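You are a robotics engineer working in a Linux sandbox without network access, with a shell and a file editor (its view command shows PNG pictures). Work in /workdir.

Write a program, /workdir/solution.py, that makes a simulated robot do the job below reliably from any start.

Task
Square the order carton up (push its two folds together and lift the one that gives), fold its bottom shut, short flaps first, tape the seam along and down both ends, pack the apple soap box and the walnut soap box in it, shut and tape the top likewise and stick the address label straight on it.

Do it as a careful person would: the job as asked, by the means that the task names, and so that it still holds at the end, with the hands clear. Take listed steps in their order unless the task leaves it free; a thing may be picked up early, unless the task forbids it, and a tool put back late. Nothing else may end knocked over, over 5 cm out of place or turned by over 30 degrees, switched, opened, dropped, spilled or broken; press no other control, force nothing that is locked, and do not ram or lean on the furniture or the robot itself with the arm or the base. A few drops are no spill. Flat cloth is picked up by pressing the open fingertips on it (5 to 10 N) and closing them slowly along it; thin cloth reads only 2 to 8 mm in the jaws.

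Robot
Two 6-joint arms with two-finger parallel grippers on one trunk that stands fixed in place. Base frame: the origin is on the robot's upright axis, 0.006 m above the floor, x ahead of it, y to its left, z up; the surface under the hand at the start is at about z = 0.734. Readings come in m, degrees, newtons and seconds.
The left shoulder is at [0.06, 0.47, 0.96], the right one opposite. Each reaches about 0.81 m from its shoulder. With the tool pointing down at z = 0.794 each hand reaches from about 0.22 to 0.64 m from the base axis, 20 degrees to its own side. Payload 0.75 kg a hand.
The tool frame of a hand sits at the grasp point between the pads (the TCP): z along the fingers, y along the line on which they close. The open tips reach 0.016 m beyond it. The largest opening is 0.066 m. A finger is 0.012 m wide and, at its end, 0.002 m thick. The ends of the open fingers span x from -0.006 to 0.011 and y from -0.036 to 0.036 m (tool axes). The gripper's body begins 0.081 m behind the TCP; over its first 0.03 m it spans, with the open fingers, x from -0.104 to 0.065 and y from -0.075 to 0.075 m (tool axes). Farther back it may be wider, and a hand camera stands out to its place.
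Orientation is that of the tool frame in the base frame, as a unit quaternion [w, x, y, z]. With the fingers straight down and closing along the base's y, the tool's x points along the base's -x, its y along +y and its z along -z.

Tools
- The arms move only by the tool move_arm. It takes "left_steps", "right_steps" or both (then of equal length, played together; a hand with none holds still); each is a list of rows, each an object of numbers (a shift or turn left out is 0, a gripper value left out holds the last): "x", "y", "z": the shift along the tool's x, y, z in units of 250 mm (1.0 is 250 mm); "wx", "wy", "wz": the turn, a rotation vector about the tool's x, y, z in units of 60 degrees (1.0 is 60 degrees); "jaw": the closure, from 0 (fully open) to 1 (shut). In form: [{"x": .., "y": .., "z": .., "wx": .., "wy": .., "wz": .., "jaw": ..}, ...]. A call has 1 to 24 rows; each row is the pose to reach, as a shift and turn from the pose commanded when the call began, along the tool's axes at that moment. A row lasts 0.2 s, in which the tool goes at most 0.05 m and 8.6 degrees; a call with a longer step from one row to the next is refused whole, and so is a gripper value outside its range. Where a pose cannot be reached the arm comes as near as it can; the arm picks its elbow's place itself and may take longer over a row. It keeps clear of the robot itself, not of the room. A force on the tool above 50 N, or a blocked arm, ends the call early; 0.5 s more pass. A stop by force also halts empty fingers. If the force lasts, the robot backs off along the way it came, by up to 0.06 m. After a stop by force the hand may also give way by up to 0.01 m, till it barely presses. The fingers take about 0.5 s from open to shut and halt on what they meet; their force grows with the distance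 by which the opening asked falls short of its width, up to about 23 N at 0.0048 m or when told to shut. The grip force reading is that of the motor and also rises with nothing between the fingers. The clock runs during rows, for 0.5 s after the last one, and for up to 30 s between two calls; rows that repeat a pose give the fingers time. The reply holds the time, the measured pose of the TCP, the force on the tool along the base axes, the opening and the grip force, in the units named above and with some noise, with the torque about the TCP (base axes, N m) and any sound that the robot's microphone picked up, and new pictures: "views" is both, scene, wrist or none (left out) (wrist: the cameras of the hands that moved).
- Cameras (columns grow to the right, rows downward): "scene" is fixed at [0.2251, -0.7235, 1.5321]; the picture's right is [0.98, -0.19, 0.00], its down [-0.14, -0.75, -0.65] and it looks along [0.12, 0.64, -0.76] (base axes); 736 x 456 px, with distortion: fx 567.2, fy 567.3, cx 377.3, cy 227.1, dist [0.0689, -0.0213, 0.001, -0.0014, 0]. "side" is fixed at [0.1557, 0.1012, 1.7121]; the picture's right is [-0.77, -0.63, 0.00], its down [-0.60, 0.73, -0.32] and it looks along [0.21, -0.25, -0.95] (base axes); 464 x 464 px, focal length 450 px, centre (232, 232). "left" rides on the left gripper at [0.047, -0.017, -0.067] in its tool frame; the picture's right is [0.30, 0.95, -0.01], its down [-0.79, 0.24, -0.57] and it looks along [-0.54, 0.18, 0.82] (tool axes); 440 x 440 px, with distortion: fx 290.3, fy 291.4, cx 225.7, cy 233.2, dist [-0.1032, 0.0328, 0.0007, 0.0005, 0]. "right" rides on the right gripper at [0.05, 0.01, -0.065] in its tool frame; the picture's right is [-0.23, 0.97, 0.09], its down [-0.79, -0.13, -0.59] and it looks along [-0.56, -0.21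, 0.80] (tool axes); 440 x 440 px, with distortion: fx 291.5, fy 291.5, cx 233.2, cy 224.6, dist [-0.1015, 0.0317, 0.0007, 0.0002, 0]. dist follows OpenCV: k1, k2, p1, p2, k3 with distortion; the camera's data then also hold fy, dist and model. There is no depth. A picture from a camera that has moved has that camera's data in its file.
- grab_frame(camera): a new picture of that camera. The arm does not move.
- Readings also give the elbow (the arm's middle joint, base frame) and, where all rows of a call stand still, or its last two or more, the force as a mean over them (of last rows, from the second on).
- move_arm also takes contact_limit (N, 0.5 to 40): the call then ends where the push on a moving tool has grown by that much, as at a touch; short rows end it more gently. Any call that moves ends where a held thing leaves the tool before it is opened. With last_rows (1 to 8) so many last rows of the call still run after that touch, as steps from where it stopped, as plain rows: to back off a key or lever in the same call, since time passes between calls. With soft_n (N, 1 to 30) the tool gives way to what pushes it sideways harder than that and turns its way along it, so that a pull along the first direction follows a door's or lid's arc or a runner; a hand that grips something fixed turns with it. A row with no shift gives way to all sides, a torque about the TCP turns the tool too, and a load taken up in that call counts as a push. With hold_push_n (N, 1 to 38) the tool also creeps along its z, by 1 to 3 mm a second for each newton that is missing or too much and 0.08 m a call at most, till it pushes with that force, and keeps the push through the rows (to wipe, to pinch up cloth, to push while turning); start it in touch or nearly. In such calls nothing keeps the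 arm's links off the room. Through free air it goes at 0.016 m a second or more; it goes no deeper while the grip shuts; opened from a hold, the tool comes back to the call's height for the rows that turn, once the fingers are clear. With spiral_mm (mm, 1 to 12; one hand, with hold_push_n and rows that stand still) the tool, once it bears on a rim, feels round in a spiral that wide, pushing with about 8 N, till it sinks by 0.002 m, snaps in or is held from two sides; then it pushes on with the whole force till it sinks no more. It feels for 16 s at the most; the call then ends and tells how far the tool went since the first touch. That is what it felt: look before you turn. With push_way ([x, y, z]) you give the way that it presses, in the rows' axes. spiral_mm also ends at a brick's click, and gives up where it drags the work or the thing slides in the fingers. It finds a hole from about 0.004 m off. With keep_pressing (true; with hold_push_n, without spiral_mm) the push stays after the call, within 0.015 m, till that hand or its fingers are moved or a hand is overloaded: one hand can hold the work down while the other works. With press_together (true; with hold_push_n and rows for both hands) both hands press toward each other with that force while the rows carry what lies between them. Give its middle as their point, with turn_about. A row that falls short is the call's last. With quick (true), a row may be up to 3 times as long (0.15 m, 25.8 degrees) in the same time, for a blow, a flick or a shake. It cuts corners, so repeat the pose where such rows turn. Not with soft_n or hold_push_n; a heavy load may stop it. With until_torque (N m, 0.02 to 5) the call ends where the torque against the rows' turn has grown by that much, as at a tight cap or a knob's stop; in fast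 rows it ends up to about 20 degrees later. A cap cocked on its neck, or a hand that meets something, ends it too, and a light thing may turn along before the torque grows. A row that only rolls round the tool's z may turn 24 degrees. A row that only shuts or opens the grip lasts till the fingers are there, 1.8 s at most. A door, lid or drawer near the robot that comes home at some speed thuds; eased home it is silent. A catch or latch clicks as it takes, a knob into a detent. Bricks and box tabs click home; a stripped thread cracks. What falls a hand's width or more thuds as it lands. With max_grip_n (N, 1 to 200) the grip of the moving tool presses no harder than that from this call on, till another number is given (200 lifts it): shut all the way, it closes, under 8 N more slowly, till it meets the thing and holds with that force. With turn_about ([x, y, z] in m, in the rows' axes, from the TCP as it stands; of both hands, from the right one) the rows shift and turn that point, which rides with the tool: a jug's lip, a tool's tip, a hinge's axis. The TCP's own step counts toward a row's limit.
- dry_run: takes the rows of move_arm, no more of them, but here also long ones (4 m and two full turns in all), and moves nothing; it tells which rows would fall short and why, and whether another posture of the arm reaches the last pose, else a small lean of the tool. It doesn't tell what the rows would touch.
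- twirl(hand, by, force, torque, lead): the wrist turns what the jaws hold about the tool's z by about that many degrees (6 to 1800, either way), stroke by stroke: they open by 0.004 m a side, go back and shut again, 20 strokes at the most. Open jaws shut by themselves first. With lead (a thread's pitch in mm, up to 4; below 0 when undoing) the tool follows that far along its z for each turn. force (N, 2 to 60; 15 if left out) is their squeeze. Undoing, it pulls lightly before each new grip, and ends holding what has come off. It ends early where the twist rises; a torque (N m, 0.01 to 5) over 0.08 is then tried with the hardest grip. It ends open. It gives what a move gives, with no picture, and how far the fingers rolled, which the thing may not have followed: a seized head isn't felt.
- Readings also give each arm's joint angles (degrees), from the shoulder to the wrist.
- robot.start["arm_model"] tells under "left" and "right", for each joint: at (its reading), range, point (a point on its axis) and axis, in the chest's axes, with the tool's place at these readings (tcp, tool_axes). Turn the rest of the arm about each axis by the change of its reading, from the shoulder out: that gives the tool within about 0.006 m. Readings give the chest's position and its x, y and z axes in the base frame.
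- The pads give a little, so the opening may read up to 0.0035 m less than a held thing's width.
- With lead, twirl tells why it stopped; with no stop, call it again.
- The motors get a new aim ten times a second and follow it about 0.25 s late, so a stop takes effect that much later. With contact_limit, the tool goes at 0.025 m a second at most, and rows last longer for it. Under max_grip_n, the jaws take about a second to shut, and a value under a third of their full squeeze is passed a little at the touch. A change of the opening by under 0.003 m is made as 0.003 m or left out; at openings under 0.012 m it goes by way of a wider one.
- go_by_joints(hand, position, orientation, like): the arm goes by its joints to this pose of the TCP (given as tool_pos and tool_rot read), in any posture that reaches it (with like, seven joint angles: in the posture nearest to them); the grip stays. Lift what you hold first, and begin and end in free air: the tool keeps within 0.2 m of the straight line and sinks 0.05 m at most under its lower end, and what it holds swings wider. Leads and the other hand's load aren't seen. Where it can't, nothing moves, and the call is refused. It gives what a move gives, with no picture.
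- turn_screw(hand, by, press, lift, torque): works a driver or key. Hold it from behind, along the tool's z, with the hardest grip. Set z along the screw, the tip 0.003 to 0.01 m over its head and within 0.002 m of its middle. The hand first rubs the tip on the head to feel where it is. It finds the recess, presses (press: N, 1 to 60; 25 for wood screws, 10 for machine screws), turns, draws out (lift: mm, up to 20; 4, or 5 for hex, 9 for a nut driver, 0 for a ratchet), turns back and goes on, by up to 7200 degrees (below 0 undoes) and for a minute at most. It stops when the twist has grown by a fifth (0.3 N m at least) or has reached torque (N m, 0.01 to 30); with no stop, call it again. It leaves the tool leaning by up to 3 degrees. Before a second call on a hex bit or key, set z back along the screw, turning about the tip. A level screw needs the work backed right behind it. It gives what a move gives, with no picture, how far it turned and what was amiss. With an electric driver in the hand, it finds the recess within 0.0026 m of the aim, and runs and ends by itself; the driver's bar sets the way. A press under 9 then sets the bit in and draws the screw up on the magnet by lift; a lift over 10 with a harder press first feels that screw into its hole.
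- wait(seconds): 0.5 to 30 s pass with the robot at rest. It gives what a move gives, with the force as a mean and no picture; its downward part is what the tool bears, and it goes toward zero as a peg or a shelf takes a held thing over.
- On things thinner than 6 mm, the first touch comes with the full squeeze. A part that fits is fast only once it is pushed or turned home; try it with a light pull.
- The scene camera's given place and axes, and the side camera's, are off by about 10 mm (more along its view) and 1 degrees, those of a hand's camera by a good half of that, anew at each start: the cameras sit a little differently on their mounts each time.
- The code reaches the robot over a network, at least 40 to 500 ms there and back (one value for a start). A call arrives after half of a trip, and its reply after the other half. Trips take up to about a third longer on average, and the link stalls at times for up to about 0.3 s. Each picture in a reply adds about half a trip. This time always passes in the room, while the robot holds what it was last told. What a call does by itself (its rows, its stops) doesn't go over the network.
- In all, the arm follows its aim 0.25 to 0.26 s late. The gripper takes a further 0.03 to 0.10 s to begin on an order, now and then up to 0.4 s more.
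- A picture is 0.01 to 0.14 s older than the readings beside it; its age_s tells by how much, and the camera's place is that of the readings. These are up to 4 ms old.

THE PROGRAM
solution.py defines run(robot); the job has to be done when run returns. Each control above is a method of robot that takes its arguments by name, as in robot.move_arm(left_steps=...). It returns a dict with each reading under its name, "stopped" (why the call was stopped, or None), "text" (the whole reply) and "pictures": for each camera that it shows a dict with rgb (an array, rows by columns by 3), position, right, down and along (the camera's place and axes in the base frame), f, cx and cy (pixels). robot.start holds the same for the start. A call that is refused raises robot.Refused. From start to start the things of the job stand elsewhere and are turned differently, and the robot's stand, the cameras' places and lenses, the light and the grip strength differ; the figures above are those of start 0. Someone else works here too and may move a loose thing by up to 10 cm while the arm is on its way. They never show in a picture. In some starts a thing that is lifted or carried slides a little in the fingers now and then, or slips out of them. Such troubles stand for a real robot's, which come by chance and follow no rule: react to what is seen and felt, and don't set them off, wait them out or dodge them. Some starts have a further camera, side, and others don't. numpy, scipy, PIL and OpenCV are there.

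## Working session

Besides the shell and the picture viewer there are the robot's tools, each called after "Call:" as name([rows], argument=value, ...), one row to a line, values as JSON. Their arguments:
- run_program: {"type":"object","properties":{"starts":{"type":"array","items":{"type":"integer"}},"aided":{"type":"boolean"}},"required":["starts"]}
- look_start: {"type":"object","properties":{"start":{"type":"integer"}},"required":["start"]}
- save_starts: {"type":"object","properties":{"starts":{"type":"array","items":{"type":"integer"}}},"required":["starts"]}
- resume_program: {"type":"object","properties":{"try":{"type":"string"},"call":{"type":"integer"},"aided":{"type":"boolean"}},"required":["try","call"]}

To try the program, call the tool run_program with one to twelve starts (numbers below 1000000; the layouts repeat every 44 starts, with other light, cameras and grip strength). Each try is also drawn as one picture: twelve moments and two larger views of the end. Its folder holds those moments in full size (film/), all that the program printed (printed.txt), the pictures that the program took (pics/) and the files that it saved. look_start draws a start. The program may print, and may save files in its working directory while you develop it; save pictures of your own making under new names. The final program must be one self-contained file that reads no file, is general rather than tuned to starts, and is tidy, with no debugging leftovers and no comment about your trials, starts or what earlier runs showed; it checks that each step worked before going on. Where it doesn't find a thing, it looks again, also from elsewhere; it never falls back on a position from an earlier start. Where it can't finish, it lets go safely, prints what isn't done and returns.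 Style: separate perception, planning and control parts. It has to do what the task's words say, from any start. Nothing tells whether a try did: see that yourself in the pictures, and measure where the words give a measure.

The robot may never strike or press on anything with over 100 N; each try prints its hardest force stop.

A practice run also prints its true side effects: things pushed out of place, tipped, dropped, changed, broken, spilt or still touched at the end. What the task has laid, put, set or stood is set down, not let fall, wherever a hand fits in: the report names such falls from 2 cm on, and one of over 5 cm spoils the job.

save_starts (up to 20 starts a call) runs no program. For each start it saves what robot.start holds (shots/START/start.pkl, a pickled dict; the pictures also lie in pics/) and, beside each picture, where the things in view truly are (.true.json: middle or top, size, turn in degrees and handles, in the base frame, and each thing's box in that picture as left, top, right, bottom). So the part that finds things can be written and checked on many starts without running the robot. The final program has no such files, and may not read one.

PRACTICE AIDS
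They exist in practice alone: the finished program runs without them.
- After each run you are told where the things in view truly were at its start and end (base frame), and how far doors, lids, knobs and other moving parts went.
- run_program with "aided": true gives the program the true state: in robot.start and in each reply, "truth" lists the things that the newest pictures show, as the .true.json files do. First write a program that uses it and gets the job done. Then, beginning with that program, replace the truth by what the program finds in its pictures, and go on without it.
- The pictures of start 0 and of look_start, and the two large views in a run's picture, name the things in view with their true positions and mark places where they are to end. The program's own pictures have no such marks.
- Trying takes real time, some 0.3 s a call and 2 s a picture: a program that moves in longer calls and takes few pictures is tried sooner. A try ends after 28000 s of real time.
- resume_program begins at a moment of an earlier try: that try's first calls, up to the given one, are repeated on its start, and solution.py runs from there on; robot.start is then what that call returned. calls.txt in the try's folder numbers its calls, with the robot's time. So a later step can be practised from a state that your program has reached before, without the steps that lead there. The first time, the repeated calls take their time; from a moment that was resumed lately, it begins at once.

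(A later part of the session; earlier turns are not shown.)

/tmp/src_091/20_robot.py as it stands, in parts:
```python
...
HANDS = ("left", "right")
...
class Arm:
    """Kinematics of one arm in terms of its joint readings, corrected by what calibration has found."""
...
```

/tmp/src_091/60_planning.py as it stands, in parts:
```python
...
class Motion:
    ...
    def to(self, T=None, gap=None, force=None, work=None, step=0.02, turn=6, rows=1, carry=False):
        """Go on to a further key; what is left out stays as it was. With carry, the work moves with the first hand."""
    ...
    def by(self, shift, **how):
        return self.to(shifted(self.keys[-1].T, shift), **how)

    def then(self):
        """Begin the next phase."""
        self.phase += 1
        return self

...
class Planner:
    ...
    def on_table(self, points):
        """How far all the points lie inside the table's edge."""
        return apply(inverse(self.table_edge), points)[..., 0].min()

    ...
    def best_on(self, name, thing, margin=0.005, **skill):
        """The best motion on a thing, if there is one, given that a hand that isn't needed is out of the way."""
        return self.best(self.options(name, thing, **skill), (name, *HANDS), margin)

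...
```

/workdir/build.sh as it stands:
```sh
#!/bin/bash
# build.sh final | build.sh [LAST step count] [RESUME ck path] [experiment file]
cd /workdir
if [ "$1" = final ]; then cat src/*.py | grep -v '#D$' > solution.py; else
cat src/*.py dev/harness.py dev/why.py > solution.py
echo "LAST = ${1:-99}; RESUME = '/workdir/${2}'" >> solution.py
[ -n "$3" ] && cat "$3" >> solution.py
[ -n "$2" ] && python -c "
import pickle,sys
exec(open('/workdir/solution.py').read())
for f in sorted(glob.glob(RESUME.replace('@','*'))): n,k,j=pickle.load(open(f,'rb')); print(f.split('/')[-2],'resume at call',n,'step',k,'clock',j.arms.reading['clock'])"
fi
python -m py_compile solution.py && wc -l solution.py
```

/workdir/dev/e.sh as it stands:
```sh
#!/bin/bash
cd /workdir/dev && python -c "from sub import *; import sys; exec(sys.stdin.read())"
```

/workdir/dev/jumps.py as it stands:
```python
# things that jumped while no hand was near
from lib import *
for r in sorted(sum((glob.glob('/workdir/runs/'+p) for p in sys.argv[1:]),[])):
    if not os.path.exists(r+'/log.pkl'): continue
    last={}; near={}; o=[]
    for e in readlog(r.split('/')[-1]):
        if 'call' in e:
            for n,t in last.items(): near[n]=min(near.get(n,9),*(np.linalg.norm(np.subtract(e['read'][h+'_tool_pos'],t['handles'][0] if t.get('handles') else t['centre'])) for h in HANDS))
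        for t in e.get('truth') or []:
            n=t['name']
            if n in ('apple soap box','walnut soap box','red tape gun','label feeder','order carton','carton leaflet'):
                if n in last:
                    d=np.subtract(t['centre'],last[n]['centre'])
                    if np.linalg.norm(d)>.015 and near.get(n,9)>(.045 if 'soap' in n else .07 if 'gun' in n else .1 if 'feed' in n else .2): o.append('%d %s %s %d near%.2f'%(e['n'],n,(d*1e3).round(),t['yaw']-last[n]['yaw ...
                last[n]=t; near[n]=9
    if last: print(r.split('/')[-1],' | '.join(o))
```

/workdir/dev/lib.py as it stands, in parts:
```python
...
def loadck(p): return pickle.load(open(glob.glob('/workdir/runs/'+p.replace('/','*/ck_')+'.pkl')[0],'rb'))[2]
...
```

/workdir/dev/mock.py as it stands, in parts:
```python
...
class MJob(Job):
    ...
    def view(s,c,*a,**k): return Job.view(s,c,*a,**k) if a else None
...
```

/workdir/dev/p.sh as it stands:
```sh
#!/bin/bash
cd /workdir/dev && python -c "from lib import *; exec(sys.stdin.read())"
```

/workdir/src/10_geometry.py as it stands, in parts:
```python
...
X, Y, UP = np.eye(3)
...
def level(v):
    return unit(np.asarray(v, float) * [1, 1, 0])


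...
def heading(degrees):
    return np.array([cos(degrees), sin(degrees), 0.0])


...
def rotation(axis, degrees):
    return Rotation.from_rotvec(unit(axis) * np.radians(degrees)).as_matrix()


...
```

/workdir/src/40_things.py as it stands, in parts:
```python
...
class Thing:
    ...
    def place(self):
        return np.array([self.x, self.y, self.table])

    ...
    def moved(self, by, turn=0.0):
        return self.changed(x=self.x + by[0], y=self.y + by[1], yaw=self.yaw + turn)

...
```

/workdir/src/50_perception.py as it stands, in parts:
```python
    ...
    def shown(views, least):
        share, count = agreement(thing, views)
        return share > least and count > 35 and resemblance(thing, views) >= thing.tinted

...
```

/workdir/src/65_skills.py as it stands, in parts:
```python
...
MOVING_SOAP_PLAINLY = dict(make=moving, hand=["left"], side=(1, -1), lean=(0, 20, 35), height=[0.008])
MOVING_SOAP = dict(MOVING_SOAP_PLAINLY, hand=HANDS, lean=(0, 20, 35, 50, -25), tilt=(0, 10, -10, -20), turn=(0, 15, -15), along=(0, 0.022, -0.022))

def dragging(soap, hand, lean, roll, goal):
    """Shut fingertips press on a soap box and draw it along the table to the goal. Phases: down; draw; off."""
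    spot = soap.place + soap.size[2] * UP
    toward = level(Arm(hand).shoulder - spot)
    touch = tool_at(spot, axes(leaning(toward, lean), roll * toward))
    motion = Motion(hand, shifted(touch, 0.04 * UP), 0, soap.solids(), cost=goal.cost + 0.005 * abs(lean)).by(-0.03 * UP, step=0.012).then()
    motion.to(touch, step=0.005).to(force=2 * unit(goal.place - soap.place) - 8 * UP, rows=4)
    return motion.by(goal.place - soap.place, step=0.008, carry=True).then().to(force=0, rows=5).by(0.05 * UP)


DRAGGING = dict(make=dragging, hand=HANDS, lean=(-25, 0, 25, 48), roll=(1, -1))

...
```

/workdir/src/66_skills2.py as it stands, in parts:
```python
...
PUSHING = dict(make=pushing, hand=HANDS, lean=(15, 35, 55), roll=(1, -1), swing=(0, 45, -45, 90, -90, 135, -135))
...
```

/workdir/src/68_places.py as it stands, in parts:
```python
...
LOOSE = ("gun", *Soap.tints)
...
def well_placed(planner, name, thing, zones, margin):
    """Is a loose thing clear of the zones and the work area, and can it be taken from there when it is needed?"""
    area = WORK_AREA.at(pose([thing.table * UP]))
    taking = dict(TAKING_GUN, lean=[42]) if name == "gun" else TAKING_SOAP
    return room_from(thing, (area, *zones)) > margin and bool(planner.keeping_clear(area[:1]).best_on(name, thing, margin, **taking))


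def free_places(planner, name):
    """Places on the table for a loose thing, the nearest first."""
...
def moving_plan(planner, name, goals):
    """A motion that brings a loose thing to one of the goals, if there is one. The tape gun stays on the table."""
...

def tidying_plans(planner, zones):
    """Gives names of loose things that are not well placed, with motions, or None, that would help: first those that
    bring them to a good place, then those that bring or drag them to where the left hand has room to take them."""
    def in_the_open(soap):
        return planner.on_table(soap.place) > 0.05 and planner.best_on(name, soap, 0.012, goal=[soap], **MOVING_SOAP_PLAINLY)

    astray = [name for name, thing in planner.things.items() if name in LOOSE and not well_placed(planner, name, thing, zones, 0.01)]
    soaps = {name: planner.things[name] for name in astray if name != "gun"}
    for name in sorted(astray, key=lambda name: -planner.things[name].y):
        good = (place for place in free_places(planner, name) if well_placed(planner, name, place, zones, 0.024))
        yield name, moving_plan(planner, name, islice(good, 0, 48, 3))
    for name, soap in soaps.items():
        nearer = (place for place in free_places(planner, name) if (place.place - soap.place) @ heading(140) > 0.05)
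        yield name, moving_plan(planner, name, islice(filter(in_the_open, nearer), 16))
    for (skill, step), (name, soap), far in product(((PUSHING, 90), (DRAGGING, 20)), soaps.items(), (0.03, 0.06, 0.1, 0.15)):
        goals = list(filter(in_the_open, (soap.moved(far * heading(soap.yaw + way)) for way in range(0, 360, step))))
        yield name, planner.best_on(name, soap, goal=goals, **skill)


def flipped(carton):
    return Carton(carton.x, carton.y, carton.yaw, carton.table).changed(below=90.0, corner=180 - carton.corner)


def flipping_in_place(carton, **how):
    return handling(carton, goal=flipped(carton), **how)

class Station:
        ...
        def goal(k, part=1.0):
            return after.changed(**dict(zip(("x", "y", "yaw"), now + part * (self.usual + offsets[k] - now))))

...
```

View /workdir/pics/m.png

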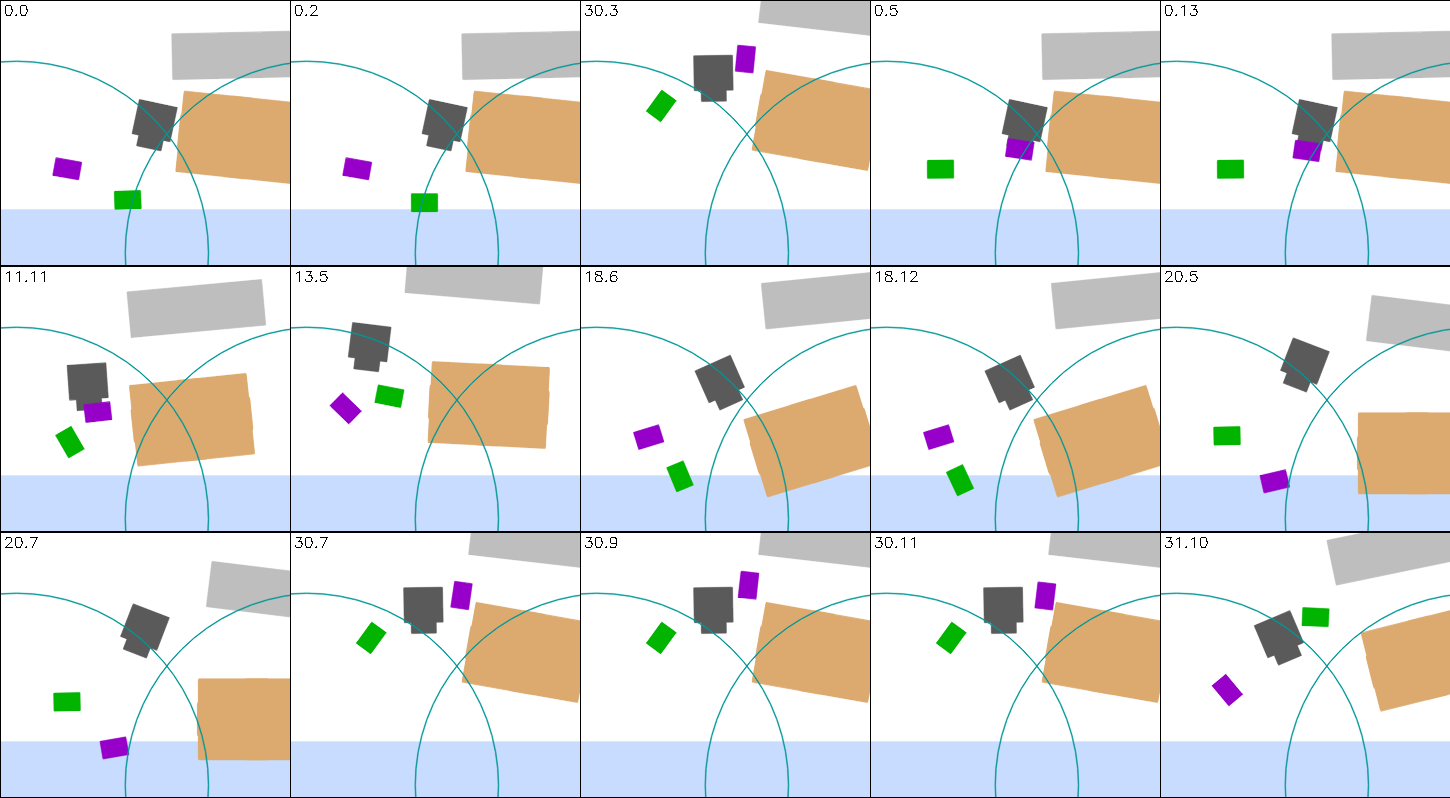

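```bash
cd /workdir && dev/e.sh <<'EOF'
sub(65,'def dragging(soap, hand, lean, roll, goal):','def dragging(soap, hand, lean, swing, roll, goal):')
sub(65,'    toward = level(Arm(hand).shoulder - spot)\n','    toward = rotation(UP, swing) @ level(Arm(hand).shoulder - spot)\n')
sub(65,'cost=goal.cost + 0.005 * abs(lean)).by(-0.03 * UP, step=0.012).then()\n    motion.to(touch','cost=0.005 * abs(lean))\n    motion.by(-0.03 * UP, step=0.012).then().to(touch')
sub(65,'lean=(-25, 0, 25, 48), roll','lean=(-25, 0, 25, 48), swing=(0, 60, -60), roll')
cut(68,'def tidying_plans(','def flipped(','''def tidying_plans(planner, zones):
    """Gives names of loose things that are not well placed, with motions, or None, that would help: first those that
    bring them to a good place, then those that bring, push or drag them to where the left hand can get at them."""
    def in_the_open(soap):
        return planner.best_on(name, soap, 0.012, goal=[soap], **MOVING_SOAP_PLAINLY)

    def within_reach(soap):
        return planner.best_on(name, soap, 0.008, goal=[soap], **dict(MOVING_SOAP, hand=["left"]))

    astray = [name for name, thing in planner.things.items() if name in LOOSE and not well_placed(planner, name, thing, zones, 0.01)]
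    soaps = {name: planner.things[name] for name in astray if name != "gun"}
    for margin, name in product((0.024, 0.014), sorted(astray, key=lambda name: -planner.things[name].y)):
        good = list(islice((place for place in free_places(planner, name) if well_placed(planner, name, place, zones, margin)), 48))
        yield name, moving_plan(planner, name, good[::1 + len(good) // 17])
    for name, soap in soaps.items():
        nearer = (place for place in free_places(planner, name) if (place.place - soap.place) @ heading(140) > 0.05)
        yield name, moving_plan(planner, name, islice(filter(in_the_open, nearer), 16))
    for handy, (skill, step), (name, soap) in product((in_the_open, within_reach), ((PUSHING, 90), (DRAGGING, 30)), soaps.items()):
        goals = (soap.moved(far * heading(soap.yaw + way)) for far in (0.03, 0.06, 0.1, 0.15) for way in range(0, 360, step))
        motions = (planner.best_on(name, soap, goal=[goal], **skill) for goal in goals if planner.on_table(goal.place) > 0.04)
        if not handy(soap):
            yield name, next((motion for motion in motions if motion and handy(motion.choice["goal"])), None)


''')
EOF
cd dev; python mockmove.py 1 0 0.0 0.2 0.5 0.13 11.11 13.5 18.6 20.5 31.10; grep -n "ROOM_WALLS =\|^STAND =" ../src/*.py; cd ..; dev/p.sh <<'EOF'
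j=loadck('099_start99/2'); t=time.time(); print([(n,p and {k:v for k,v in p.choice.items() if k not in ('soap','goal')},p and p.choice['goal'].place) for n,p in tidying_plans(j.planner,[])],time.time()-t)
for r in sorted(glob.glob('/workdir/runs/099*/dbg.txt')): print(r[14:26],[l for l in open(r) if ' edge ' in l][-1].strip())
EOF
```

```text
Counter({'mmdm': 2, 'mdm': 2, 'mm': 2, 'm': 2, 'mpmm': 1}) time 15.83571555879381 30.874629020690918
5 of 9 bad: 0.5 0.13 18.6 20.5 31.10
Counter({"astray ['walnut']": 3, "astray ['apple']": 2})
../src/20_robot.py:27:STAND = Boxes.spanning((-0.3, 0.195, -0.58, 0.58, 0.795, 0.835), (-0.3, -0.17, -0.05, 0.05, 0.83, 1.7),
../src/60_planning.py:8:ROOM_WALLS = Boxes.spanning((0.82, 1, -1.2, 1, 0.5, 2), (-0.5, 1, 0.6, 0.8, 0.5, 2))
[('walnut', None, None), ('walnut', None, None), ('walnut', None, None), ('walnut', None, None), ('walnut', None, None), ('walnut', {'hand': 'left', 'lean': 35, 'roll': 1, 'swing': 90}, array([0.394 , 0.1652, 0.7375])), ('walnut', {'hand': 'left', 'lean': 25, 'swing': 60, 'roll': -1}, array([0.394 , 0.1652, 0.7375]))] 10.322831153869629
099_start101 54 116s edge [0.996 0.27  0.087 0.   ]
099_start102 57 144s edge [ 0.998  0.205 -0.07   0.   ]
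099_start103 57 154s edge [0.999 0.18  0.052 0.   ]
099_start104 73 173s edge [ 0.998  0.17  -0.07   0.   ]
099_start105 57 132s edge [ 0.998  0.265 -0.07   0.   ]
099_start89/ 80 182s edge [1.    0.285 0.    0.   ]
099_start92/ 56 122s edge [1.    0.225 0.017 0.   ]
099_start99/ 142 328s edge [0.996 0.175 0.087 0.   ]
```

```bash
cd /workdir && dev/e.sh <<'EOF'
sub(50,'or does one of them do so beyond doubt?','or does a hand\'s view do so beyond doubt?')
sub(50,'any(shown([view], 0.75) for view in views)','any(shown([view], 0.75) for view in views if view.name in HANDS)')
EOF
cd dev; G=xxx python mock.py 0 14 1 30; cd ..; ./build.sh
```

```text
 1 840s cpu43 
30 43s cpu20 TROUBLE 1 no way to move the carton
2854 solution.py
```

Call:
run_program(starts=[89,99,104,105,107,108,109,110], aided=true)

```text
start 89: the program ran to its end; ended at 412 s after 206 calls; force stops 0; side effects: none; picture: runs/100_start89/film.png
truly, at the start (base frame, m): order carton middle [0.388, -0.271, 0.732], turned -81.0 degrees; apple soap box middle [0.37, -0.017, 0.745], turned 113.0 degrees; order carton inside top [0.344, -0.278, 0.809], turned -81.0 degrees; walnut soap box middle [0.532, 0.147, 0.745], turned -14.0 degrees; address label middle [0.585, -0.018, 0.805], turned -75.0 degrees; order carton left wall middle [0.383, -0.237, 0.739], turned to 2.0 degrees (shut 90.0, open 0.0); order carton left top flap middle [0.467, -0.224, 0.739], turned to 0.0 degrees (shut 90.0, open 0.0); order carton front top flap middle [0.476, -0.258, 0.732], turned to 0.0 degrees (shut 90.0, open 0.0); order carton back wall middle [0.411, -0.419, 0.741], turned to 178.0 degrees (shut 90.0, open 0.0); order carton left bottom flap middle [0.299, -0.249, 0.739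], turned to 0.0 degrees (shut 90.0, open 0.0); order carton front bottom flap middle [0.301, -0.285, 0.732], turned to 0.0 degrees (shut 90.0, open 0.0); order carton back top flap middle [0.499, -0.406, 0.741], turned to 0.0 degrees (shut 90.0, open 0.0); order carton back bottom flap middle [0.323, -0.433, 0.741], turned to 0.0 degrees (shut 90.0, open 0.0); order carton right wall middle [0.416, -0.454, 0.735], turned to 2.0 degrees (shut 90.0, open 0.0); order carton right top flap middle [0.5, -0.442, 0.735], turned to -0.0 degrees (shut 90.0, open 0.0); order carton right bottom flap middle [0.332, -0.467, 0.735], turned to -0.0 degrees (shut 90.0, open 0.0)
truly, at the end (base frame, m): order carton middle [0.353, -0.352, 0.732], turned -69.0 degrees; apple soap box middle [0.363, 0.309, 0.745], turned 113.0 degrees; order carton inside top [0.312, -0.367, 0.809], turned -69.0 degrees; walnut soap box middle [0.565, 0.231, 0.745], turned 31.0 degrees; address label middle [0.585, -0.018, 0.805], turned -75.0 degrees; order carton back bottom flap middle [0.323, -0.523, 0.741], turned to 0.0 degrees (shut 90.0, open 0.0); order carton front bottom flap middle [0.27, -0.383, 0.732], turned to 0.0 degrees (shut 90.0, open 0.0); order carton back wall middle [0.406, -0.492, 0.741], turned to 178.0 degrees (shut 90.0, open 0.0); order carton right wall middle [0.419, -0.525, 0.735], turned to 2.0 degrees (shut 90.0, open 0.0); order carton left bottom flap middle [0.262, -0.349, 0.739], turned to 0.0 degrees (shut 90.0, open 0.0); order carton left wall middle [0.341, -0.319, 0.739], turned to 2.0 degrees (shut 90.0, open 0.0); order carton back top flap middle [0.489, -0.461, 0.741], turned to 0.0 degrees (shut 90.0, open 0.0); red tape gun middle [0.517, -0.638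, 0.759], turned 29.0 degrees; order carton front top flap middle [0.437, -0.32, 0.732], turned to 0.0 degrees (shut 90.0, open 0.0); order carton left top flap middle [0.42, -0.289, 0.739], turned to 0.0 degrees (shut 90.0, open 0.0)
truly, parts that move: order carton left wall turns from 90 (shut) to 0 (open) degrees: 2 at the start, 2 to 2 on the way, 2 at the end; order carton left top flap turns from 90 (shut) to 0 (open) degrees: 0 at the start, 0 to 0 on the way, 0 at the end; order carton front top flap turns from 90 (shut) to 0 (open) degrees: 0 at the start, 0 to 0 on the way, 0 at the end; order carton back wall turns from 90 (shut) to 0 (open) degrees: 178 at the start, 178 to 178 on the way, 178 at the end; order carton left bottom flap turns from 90 (shut) to 0 (open) degrees: 0 at the start, 0 to 0 on the way, 0 at the end; order carton front bottom flap turns from 90 (shut) to 0 (open) degrees: 0 at the start, 0 to 0 on the way, 0 at the end; order carton back top flap turns from 90 (shut) to 0 (open) degrees: 0 at the start, 0 to 0 on the way, 0 at the end; order carton back bottom flap turns from 90 (shut) to 0 (open) degrees: 0 at the start, 0 to 0 on the way, 0 at the end
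step 2 Trouble('no place to square the carton up')
step 2 Trouble('no place to square the carton up')
step 2 Trouble('no place to square the carton up')
step 2 Trouble('no place to square the carton up')
step 2 Trouble('no place to square the carton up')
FAILED in step 2 Trouble('no place to square the carton up')
clock 408 calls 206 cpu 163 MB 323

start 99: the program ran to its end; ended at 1266 s after 754 calls; force stops 0; side effects: none; picture: runs/100_start99/film.png
truly, at the start (base frame, m): order carton middle [0.363, -0.004, 0.738], turned -84.0 degrees; apple soap box middle [0.301, 0.303, 0.751], turned -150.0 degrees; order carton inside top [0.319, -0.009, 0.814], turned -84.0 degrees; walnut soap box middle [0.36, 0.153, 0.751], turned -86.0 degrees; address label middle [0.46, 0.245, 0.811], turned -86.0 degrees; order carton left bottom flap middle [0.275, 0.022, 0.744], turned to 0.0 degrees (shut 90.0, open 0.0); order carton front bottom flap middle [0.275, -0.013, 0.738], turned to 0.0 degrees (shut 90.0, open 0.0); order carton left wall middle [0.36, 0.031, 0.744], turned to 2.0 degrees (shut 90.0, open 0.0); order carton back bottom flap middle [0.289, -0.162, 0.747], turned to 0.0 degrees (shut 90.0, open 0.0); order carton left top flap middle [0.444, 0.039, 0.744], turned to 0.0 degrees (shut 90.0, open 0.0); order carton back wall middle [0.378, -0.154, 0.747], turned to 178.0 degrees (shut 90.0, open 0.0); order carton front top flap middle [0.452, 0.004, 0.738], turned to 0.0 degrees (shut 90.0, open 0.0); order carton right bottom flap middle [0.297, -0.197, 0.74], turned to -0.0 degrees (shut 90.0, open 0.0); order carton right wall middle [0.381, -0.189, 0.74], turned to 2.0 degrees (shut 90.0, open 0.0); label feeder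 middle [0.486, 0.247, 0.773], turned -86.0 degrees; order carton back top flap middle [0.466, -0.145, 0.747], turned to 0.0 degrees (shut 90.0, open 0.0)
truly, at the end (base frame, m): order carton middle [0.456, -0.038, 0.788], turned -41.0 degrees; address label middle [0.4, -0.093, 0.841], turned -130.0 degrees; red tape gun middle [0.405, -0.407, 0.765], turned -25.0 degrees; label feeder middle [0.486, 0.247, 0.773], turned -86.0 degrees
truly, parts that move: order carton left bottom flap turns from 90 (shut) to 0 (open) degrees: 0 at the start, 0 to 156.2 on the way, 89.8 at the end; order carton front bottom flap turns from 90 (shut) to 0 (open) degrees: 0 at the start, 0 to 90.4 on the way, 90 at the end; order carton left wall turns from 90 (shut) to 0 (open) degrees: 2 at the start, 2 to 135 on the way, 87.5 at the end; order carton back bottom flap turns from 90 (shut) to 0 (open) degrees: 0 at the start, 0 to 90.4 on the way, 90.1 at the end; order carton left top flap turns from 90 (shut) to 0 (open) degrees: 0 at the start, 0 to 156.4 on the way, 92.8 at the end; order carton back wall turns from 90 (shut) to 0 (open) degrees: 178 at the start, 45 to 178 on the way, 92.5 at the end; order carton front top flap turns from 90 (shut) to 0 (open) degrees: 0 at the start, 0 to 90.4 on the way, 90.3 at the end; order carton right bottom flap turns from 90 (shut) to 0 (open) degrees: -0 at the start, -0 to 156.4 on the way, 89.8 at the end
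step 1 Trouble('no way to move the walnut')
clock 1266 calls 754 cpu 144 MB 306

start 104: the program ran to its end; ended at 1200 s after 698 calls; force stops 0; side effects: none; picture: runs/100_start104/film.png
truly, at the start (base frame, m): order carton middle [0.352, -0.201, 0.735], turned -92.0 degrees; apple soap box middle [0.32, 0.165, 0.748], turned -146.0 degrees; order carton inside top [0.308, -0.2, 0.811], turned -92.0 degrees; walnut soap box middle [0.348, -0.006, 0.748], turned 31.0 degrees; address label middle [0.535, 0.058, 0.808], turned -100.0 degrees; order carton left wall middle [0.353, -0.166, 0.741], turned to 2.0 degrees (shut 90.0, open 0.0); order carton back wall middle [0.347, -0.351, 0.744], turned to 178.0 degrees (shut 90.0, open 0.0); order carton front bottom flap middle [0.263, -0.198, 0.735], turned to 0.0 degrees (shut 90.0, open 0.0); order carton left bottom flap middle [0.269, -0.163, 0.741], turned to 0.0 degrees (shut 90.0, open 0.0); order carton front top flap middle [0.441, -0.204, 0.735], turned to 0.0 degrees (shut 90.0, open 0.0); order carton left top flap middle [0.438, -0.169, 0.741], turned to 0.0 degrees (shut 90.0, open 0.0); order carton back bottom flap middle [0.258, -0.348, 0.744], turned to 0.0 degrees (shut 90.0, open 0.0); order carton back top flap middle [0.436, -0.354, 0.744], turned to 0.0 degrees (shut 90.0, open 0.0); order carton right wall middle [0.346, -0.386, 0.737], turned to 2.0 degrees (shut 90.0, open 0.0); order carton right bottom flap middle [0.261, -0.383, 0.737], turned to -0.0 degrees (shut 90.0, open 0.0); label feeder middle [0.561, 0.054, 0.77], turned -100.0 degrees
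truly, at the end (base frame, m): order carton middle [0.461, -0.045, 0.785], turned -39.0 degrees; address label middle [0.415, -0.104, 0.838], turned -129.0 degrees; red tape gun middle [0.374, -0.552, 0.762], turned 6.0 degrees
truly, parts that move: order carton left wall turns from 90 (shut) to 0 (open) degrees: 2 at the start, 2 to 135 on the way, 87.4 at the end; order carton back wall turns from 90 (shut) to 0 (open) degrees: 178 at the start, 45 to 178 on the way, 92.6 at the end; order carton front bottom flap turns from 90 (shut) to 0 (open) degrees: 0 at the start, 0 to 90.4 on the way, 90 at the end; order carton left bottom flap turns from 90 (shut) to 0 (open) degrees: 0 at the start, 0 to 155.3 on the way, 89.8 at the end; order carton front top flap turns from 90 (shut) to 0 (open) degrees: 0 at the start, -2.5 to 90.4 on the way, 90.4 at the end; order carton left top flap turns from 90 (shut) to 0 (open) degrees: 0 at the start, 0 to 155.4 on the way, 92 at the end; order carton back bottom flap turns from 90 (shut) to 0 (open) degrees: 0 at the start, 0 to 90.4 on the way, 90 at the end; order carton back top flap turns from 90 (shut) to 0 (open) degrees: 0 at the start, -0.4 to 90.4 on the way, 90.3 at the end
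clock 1200 calls 698 cpu 113 MB 308

start 105: the program ran to its end; ended at 1368 s after 794 calls; force stops 0; side effects: none; picture: runs/100_start105/film.png
truly, at the start (base frame, m): order carton middle [0.428, -0.178, 0.739], turned -93.0 degrees; apple soap box middle [0.444, -0.005, 0.752], turned -174.0 degrees; order carton inside top [0.383, -0.176, 0.815], turned -93.0 degrees; walnut soap box middle [0.404, 0.181, 0.752], turned -25.0 degrees; address label middle [0.583, 0.079, 0.812], turned -94.0 degrees; order carton left bottom flap middle [0.344, -0.139, 0.745], turned to 0.0 degrees (shut 90.0, open 0.0); order carton front bottom flap middle [0.339, -0.174, 0.739], turned to 0.0 degrees (shut 90.0, open 0.0); order carton left wall middle [0.429, -0.143, 0.745], turned to 2.0 degrees (shut 90.0, open 0.0); order carton back bottom flap middle [0.332, -0.324, 0.748], turned to 0.0 degrees (shut 90.0, open 0.0); order carton right bottom flap middle [0.335, -0.359, 0.741], turned to -0.0 degrees (shut 90.0, open 0.0); order carton left top flap middle [0.514, -0.147, 0.745], turned to 0.0 degrees (shut 90.0, open 0.0); order carton back wall middle [0.421, -0.328, 0.748], turned to 178.0 degrees (shut 90.0, open 0.0); order carton front top flap middle [0.517, -0.182, 0.739], turned to 0.0 degrees (shut 90.0, open 0.0); order carton right wall middle [0.42, -0.363, 0.741], turned to 2.0 degrees (shut 90.0, open 0.0); label feeder middle [0.609, 0.077, 0.774], turned -94.0 degrees
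truly, at the end (base frame, m): order carton middle [0.471, -0.039, 0.789], turned -41.0 degrees; address label middle [0.422, -0.093, 0.842], turned -132.0 degrees; red tape gun middle [0.433, -0.554, 0.766], turned -29.0 degrees
truly, parts that move: order carton left bottom flap turns from 90 (shut) to 0 (open) degrees: 0 at the start, 0 to 156.1 on the way, 89.8 at the end; order carton front bottom flap turns from 90 (shut) to 0 (open) degrees: 0 at the start, 0 to 90.4 on the way, 90.1 at the end; order carton left wall turns from 90 (shut) to 0 (open) degrees: 2 at the start, 2 to 135 on the way, 87.4 at the end; order carton back bottom flap turns from 90 (shut) to 0 (open) degrees: 0 at the start, 0 to 90.4 on the way, 90 at the end; order carton right bottom flap turns from 90 (shut) to 0 (open) degrees: -0 at the start, -0 to 155.8 on the way, 89.7 at the end; order carton left top flap turns from 90 (shut) to 0 (open) degrees: 0 at the start, 0 to 155.6 on the way, 92.5 at the end; order carton back wall turns from 90 (shut) to 0 (open) degrees: 178 at the start, 45 to 178 on the way, 92.6 at the end; order carton front top flap turns from 90 (shut) to 0 (open) degrees: 0 at the start, -1.4 to 90.4 on the way, 90.4 at the end
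step 3 Trouble("the carton doesn't stay where it is")
step 7 Trouble('stopped in row 8 (left hand): the held thing left the tool; the commanded pose is now the m
clock 1368 calls 794 cpu 137 MB 306

start 107: the program ran to its end; ended at 1266 s after 757 calls; force stops 0; side effects: none; picture: runs/100_start107/film.png
truly, at the start (base frame, m): order carton middle [0.421, -0.115, 0.733], turned -71.0 degrees; apple soap box middle [0.374, 0.269, 0.746], turned -87.0 degrees; order carton inside top [0.379, -0.13, 0.81], turned -71.0 degrees; walnut soap box middle [0.372, 0.069, 0.746], turned -80.0 degrees; address label middle [0.484, 0.128, 0.806], turned -99.0 degrees; order carton left bottom flap middle [0.329, -0.11, 0.739], turned to 0.0 degrees (shut 90.0, open 0.0); order carton front bottom flap middle [0.337, -0.145, 0.733], turned to 0.0 degrees (shut 90.0, open 0.0); order carton left wall middle [0.409, -0.082, 0.739], turned to 2.0 degrees (shut 90.0, open 0.0); label feeder middle [0.509, 0.124, 0.769], turned -99.0 degrees; order carton back bottom flap middle [0.387, -0.286, 0.742], turned to 0.0 degrees (shut 90.0, open 0.0); order carton back wall middle [0.47, -0.257, 0.742], turned to 178.0 degrees (shut 90.0, open 0.0); order carton left top flap middle [0.489, -0.054, 0.739], turned to 0.0 degrees (shut 90.0, open 0.0); order carton front top flap middle [0.504, -0.086, 0.733], turned to 0.0 degrees (shut 90.0, open 0.0); order carton back top flap middle [0.554, -0.227, 0.742], turned to 0.0 degrees (shut 90.0, open 0.0)
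truly, at the end (base frame, m): order carton middle [0.459, -0.036, 0.784], turned -40.0 degrees; address label middle [0.405, -0.095, 0.836], turned -129.0 degrees
truly, parts that move: order carton left bottom flap turns from 90 (shut) to 0 (open) degrees: 0 at the start, 0 to 156.2 on the way, 89.9 at the end; order carton front bottom flap turns from 90 (shut) to 0 (open) degrees: 0 at the start, 0 to 90.4 on the way, 90 at the end; order carton left wall turns from 90 (shut) to 0 (open) degrees: 2 at the start, 2 to 135 on the way, 87.4 at the end; order carton back bottom flap turns from 90 (shut) to 0 (open) degrees: 0 at the start, 0 to 90.5 on the way, 90 at the end; order carton back wall turns from 90 (shut) to 0 (open) degrees: 178 at the start, 45 to 178 on the way, 92.6 at the end; order carton left top flap turns from 90 (shut) to 0 (open) degrees: 0 at the start, 0 to 155 on the way, 91.8 at the end; order carton front top flap turns from 90 (shut) to 0 (open) degrees: 0 at the start, 0 to 90.4 on the way, 90.4 at the end; order carton back top flap turns from 90 (shut) to 0 (open) degrees: 0 at the start, -2.4 to 90.4 on the way, 90.3 at the end
clock 1266 calls 757 cpu 127 MB 319

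start 108: the program ran to its end; ended at 462 s after 282 calls; force stops 0; side effects: none; picture: runs/100_start108/film.png
truly, at the start (base frame, m): order carton middle [0.266, -0.207, 0.744], turned -90.0 degrees; apple soap box middle [0.339, 0.048, 0.757], turned 92.0 degrees; order carton inside top [0.221, -0.206, 0.821], turned -90.0 degrees; walnut soap box middle [0.264, 0.154, 0.757], turned -78.0 degrees; address label middle [0.526, 0.08, 0.817], turned -111.0 degrees; order carton front top flap middle [0.355, -0.207, 0.744], turned to 0.0 degrees (shut 90.0, open 0.0); order carton back top flap middle [0.354, -0.357, 0.753], turned to 0.0 degrees (shut 90.0, open 0.0); order carton left top flap middle [0.351, -0.172, 0.751], turned to 0.0 degrees (shut 90.0, open 0.0); order carton back wall middle [0.266, -0.356, 0.753], turned to 178.0 degrees (shut 90.0, open 0.0); order carton left wall middle [0.266, -0.171, 0.751], turned to 2.0 degrees (shut 90.0, open 0.0); order carton left bottom flap middle [0.181, -0.171, 0.751], turned to 0.0 degrees (shut 90.0, open 0.0); order carton front bottom flap middle [0.177, -0.206, 0.744], turned to 0.0 degrees (shut 90.0, open 0.0); order carton back bottom flap middle [0.177, -0.356, 0.753], turned to 0.0 degrees (shut 90.0, open 0.0); label feeder middle [0.55, 0.07, 0.78], turned -111.0 degrees; carton leaflet middle [0.689, -0.345, 0.875], turned -97.0 degrees; red tape gun middle [0.379, -0.553, 0.771], turned -25.0 degrees
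truly, at the end (base frame, m): order carton middle [0.266, -0.207, 0.744], turned -90.0 degrees; apple soap box middle [0.479, 0.353, 0.757], turned 92.0 degrees; order carton inside top [0.221, -0.206, 0.821], turned -90.0 degrees; walnut soap box middle [0.322, 0.311, 0.757], turned -78.0 degrees; address label middle [0.526, 0.08, 0.817], turned -111.0 degrees; order carton left wall middle [0.266, -0.171, 0.751], turned to 2.0 degrees (shut 90.0, open 0.0); order carton right wall middle [0.266, -0.392, 0.747], turned to 2.0 degrees (shut 90.0, open 0.0); order carton back wall middle [0.266, -0.356, 0.753], turned to 178.0 degrees (shut 90.0, open 0.0); order carton left top flap middle [0.351, -0.172, 0.751], turned to 0.0 degrees (shut 90.0, open 0.0); order carton left bottom flap middle [0.181, -0.171, 0.751], turned to 0.0 degrees (shut 90.0, open 0.0); order carton right bottom flap middle [0.181, -0.391, 0.747], turned to -0.0 degrees (shut 90.0, open 0.0); order carton front top flap middle [0.355, -0.207, 0.744], turned to 0.0 degrees (shut 90.0, open 0.0); order carton front bottom flap middle [0.177, -0.206, 0.744], turned to 0.0 degrees (shut 90.0, open 0.0); order carton back bottom flap middle [0.177, -0.356, 0.753], turned to 0.0 degrees (shut 90.0, open 0.0); order carton back top flap middle [0.354, -0.357, 0.753], turned to 0.0 degrees (shut 90.0, open 0.0); red tape gun middle [0.437, -0.614, 0.771], turned -24.0 degrees
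truly, parts that move: order carton front top flap turns from 90 (shut) to 0 (open) degrees: 0 at the start, 0 to 0 on the way, 0 at the end; order carton back top flap turns from 90 (shut) to 0 (open) degrees: 0 at the start, 0 to 0 on the way, 0 at the end; order carton left top flap turns from 90 (shut) to 0 (open) degrees: 0 at the start, 0 to 0 on the way, 0 at the end; order carton back wall turns from 90 (shut) to 0 (open) degrees: 178 at the start, 178 to 178 on the way, 178 at the end; order carton left wall turns from 90 (shut) to 0 (open) degrees: 2 at the start, 2 to 2 on the way, 2 at the end; order carton left bottom flap turns from 90 (shut) to 0 (open) degrees: 0 at the start, 0 to 0 on the way, 0 at the end; order carton front bottom flap turns from 90 (shut) to 0 (open) degrees: 0 at the start, 0 to 0 on the way, 0 at the end; order carton back bottom flap turns from 90 (shut) to 0 (open) degrees: 0 at the start, 0 to 0 on the way, 0 at the end
step 1 Trouble('a pose is out of reach')
step 1 Trouble('a pose is out of reach')
step 1 Trouble('a pose is out of reach')
step 1 Trouble('a pose is out of reach')
step 1 Trouble('a pose is out of reach')
FAILED in step 1 Trouble('a pose is out of reach')
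clock 462 calls 282 cpu 82 MB 304

start 109: the program ran to its end; ended at 1375 s after 714 calls; force stops 0; side effects: none; picture: runs/100_start109/film.png
truly, at the start (base frame, m): order carton middle [0.362, -0.169, 0.732], turned -95.0 degrees; apple soap box middle [0.376, 0.055, 0.745], turned 170.0 degrees; order carton inside top [0.317, -0.165, 0.809], turned -95.0 degrees; walnut soap box middle [0.313, 0.167, 0.745], turned -44.0 degrees; address label middle [0.587, 0.05, 0.806], turned -86.0 degrees; order carton left wall middle [0.364, -0.134, 0.739], turned to 2.0 degrees (shut 90.0, open 0.0); order carton back wall middle [0.349, -0.318, 0.741], turned to 178.0 degrees (shut 90.0, open 0.0); label feeder middle [0.613, 0.051, 0.768], turned -86.0 degrees; order carton left top flap middle [0.449, -0.141, 0.739], turned to 0.0 degrees (shut 90.0, open 0.0); order carton front top flap middle [0.45, -0.176, 0.732], turned to 0.0 degrees (shut 90.0, open 0.0); order carton left bottom flap middle [0.28, -0.127, 0.739], turned to 0.0 degrees (shut 90.0, open 0.0); order carton front bottom flap middle [0.273, -0.162, 0.732], turned to 0.0 degrees (shut 90.0, open 0.0); order carton back top flap middle [0.438, -0.326, 0.741], turned to 0.0 degrees (shut 90.0, open 0.0); order carton back bottom flap middle [0.261, -0.311, 0.741], turned to 0.0 degrees (shut 90.0, open 0.0); carton leaflet middle [0.722, -0.31, 0.863], turned -92.0 degrees
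truly, at the end (base frame, m): order carton middle [0.472, -0.043, 0.783], turned -42.0 degrees; address label middle [0.418, -0.104, 0.835], turned -134.0 degrees; red tape gun middle [0.389, -0.601, 0.759], turned -17.0 degrees
truly, parts that move: order carton left wall turns from 90 (shut) to 0 (open) degrees: 2 at the start, 2 to 135 on the way, 87.5 at the end; order carton back wall turns from 90 (shut) to 0 (open) degrees: 178 at the start, 45 to 178 on the way, 92.5 at the end; order carton left top flap turns from 90 (shut) to 0 (open) degrees: 0 at the start, 0 to 156 on the way, 93.2 at the end; order carton front top flap turns from 90 (shut) to 0 (open) degrees: 0 at the start, -2.4 to 90.4 on the way, 90.4 at the end; order carton left bottom flap turns from 90 (shut) to 0 (open) degrees: 0 at the start, 0 to 155.4 on the way, 89.8 at the end; order carton front bottom flap turns from 90 (shut) to 0 (open) degrees: 0 at the start, 0 to 90.4 on the way, 90.2 at the end; order carton back top flap turns from 90 (shut) to 0 (open) degrees: 0 at the start, -0.8 to 90.4 on the way, 90.4 at the end; order carton back bottom flap turns from 90 (shut) to 0 (open) degrees: 0 at the start, 0 to 90.4 on the way, 90 at the end
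clock 1374 calls 714 cpu 114 MB 315

start 110: the program ran to its end; ended at 1350 s after 708 calls; force stops 0; side effects: none; picture: runs/100_start110/film.png
truly, at the start (base frame, m): order carton middle [0.409, -0.08, 0.745], turned -82.0 degrees; apple soap box middle [0.371, 0.185, 0.758], turned -46.0 degrees; order carton inside top [0.364, -0.086, 0.821], turned -82.0 degrees; walnut soap box middle [0.38, 0.32, 0.758], turned -165.0 degrees; address label middle [0.55, 0.186, 0.818], turned -93.0 degrees; order carton left bottom flap middle [0.319, -0.058, 0.751], turned to 0.0 degrees (shut 90.0, open 0.0); order carton front bottom flap middle [0.321, -0.093, 0.745], turned to 0.0 degrees (shut 90.0, open 0.0); order carton left wall middle [0.404, -0.045, 0.751], turned to 2.0 degrees (shut 90.0, open 0.0); label feeder middle [0.576, 0.184, 0.78], turned -93.0 degrees; order carton left top flap middle [0.488, -0.033, 0.751], turned to 0.0 degrees (shut 90.0, open 0.0); order carton back bottom flap middle [0.342, -0.241, 0.754], turned to 0.0 degrees (shut 90.0, open 0.0); order carton front top flap middle [0.497, -0.067, 0.745], turned to 0.0 degrees (shut 90.0, open 0.0); order carton back wall middle [0.43, -0.228, 0.754], turned to 178.0 degrees (shut 90.0, open 0.0); order carton right bottom flap middle [0.351, -0.275, 0.747], turned to -0.0 degrees (shut 90.0, open 0.0); order carton right wall middle [0.435, -0.263, 0.747], turned to 2.0 degrees (shut 90.0, open 0.0); order carton back top flap middle [0.518, -0.216, 0.754], turned to 0.0 degrees (shut 90.0, open 0.0)
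truly, at the end (base frame, m): order carton middle [0.463, -0.036, 0.795], turned -42.0 degrees; address label middle [0.411, -0.089, 0.848], turned -133.0 degrees; red tape gun middle [0.42, -0.461, 0.772], turned 56.0 degrees
truly, parts that move: order carton left bottom flap turns from 90 (shut) to 0 (open) degrees: 0 at the start, 0 to 156 on the way, 89.9 at the end; order carton front bottom flap turns from 90 (shut) to 0 (open) degrees: 0 at the start, 0 to 90.4 on the way, 90.1 at the end; order carton left wall turns from 90 (shut) to 0 (open) degrees: 2 at the start, 2 to 135 on the way, 87.5 at the end; order carton left top flap turns from 90 (shut) to 0 (open) degrees: 0 at the start, 0 to 155.6 on the way, 92.7 at the end; order carton back bottom flap turns from 90 (shut) to 0 (open) degrees: 0 at the start, 0 to 90.4 on the way, 90.1 at the end; order carton front top flap turns from 90 (shut) to 0 (open) degrees: 0 at the start, -1.4 to 90.4 on the way, 90.4 at the end; order carton back wall turns from 90 (shut) to 0 (open) degrees: 178 at the start, 45 to 178 on the way, 92.5 at the end; order carton right bottom flap turns from 90 (shut) to 0 (open) degrees: -0 at the start, -0 to 155.8 on the way, 89.8 at the end
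clock 1350 calls 708 cpu 117 MB 307
```

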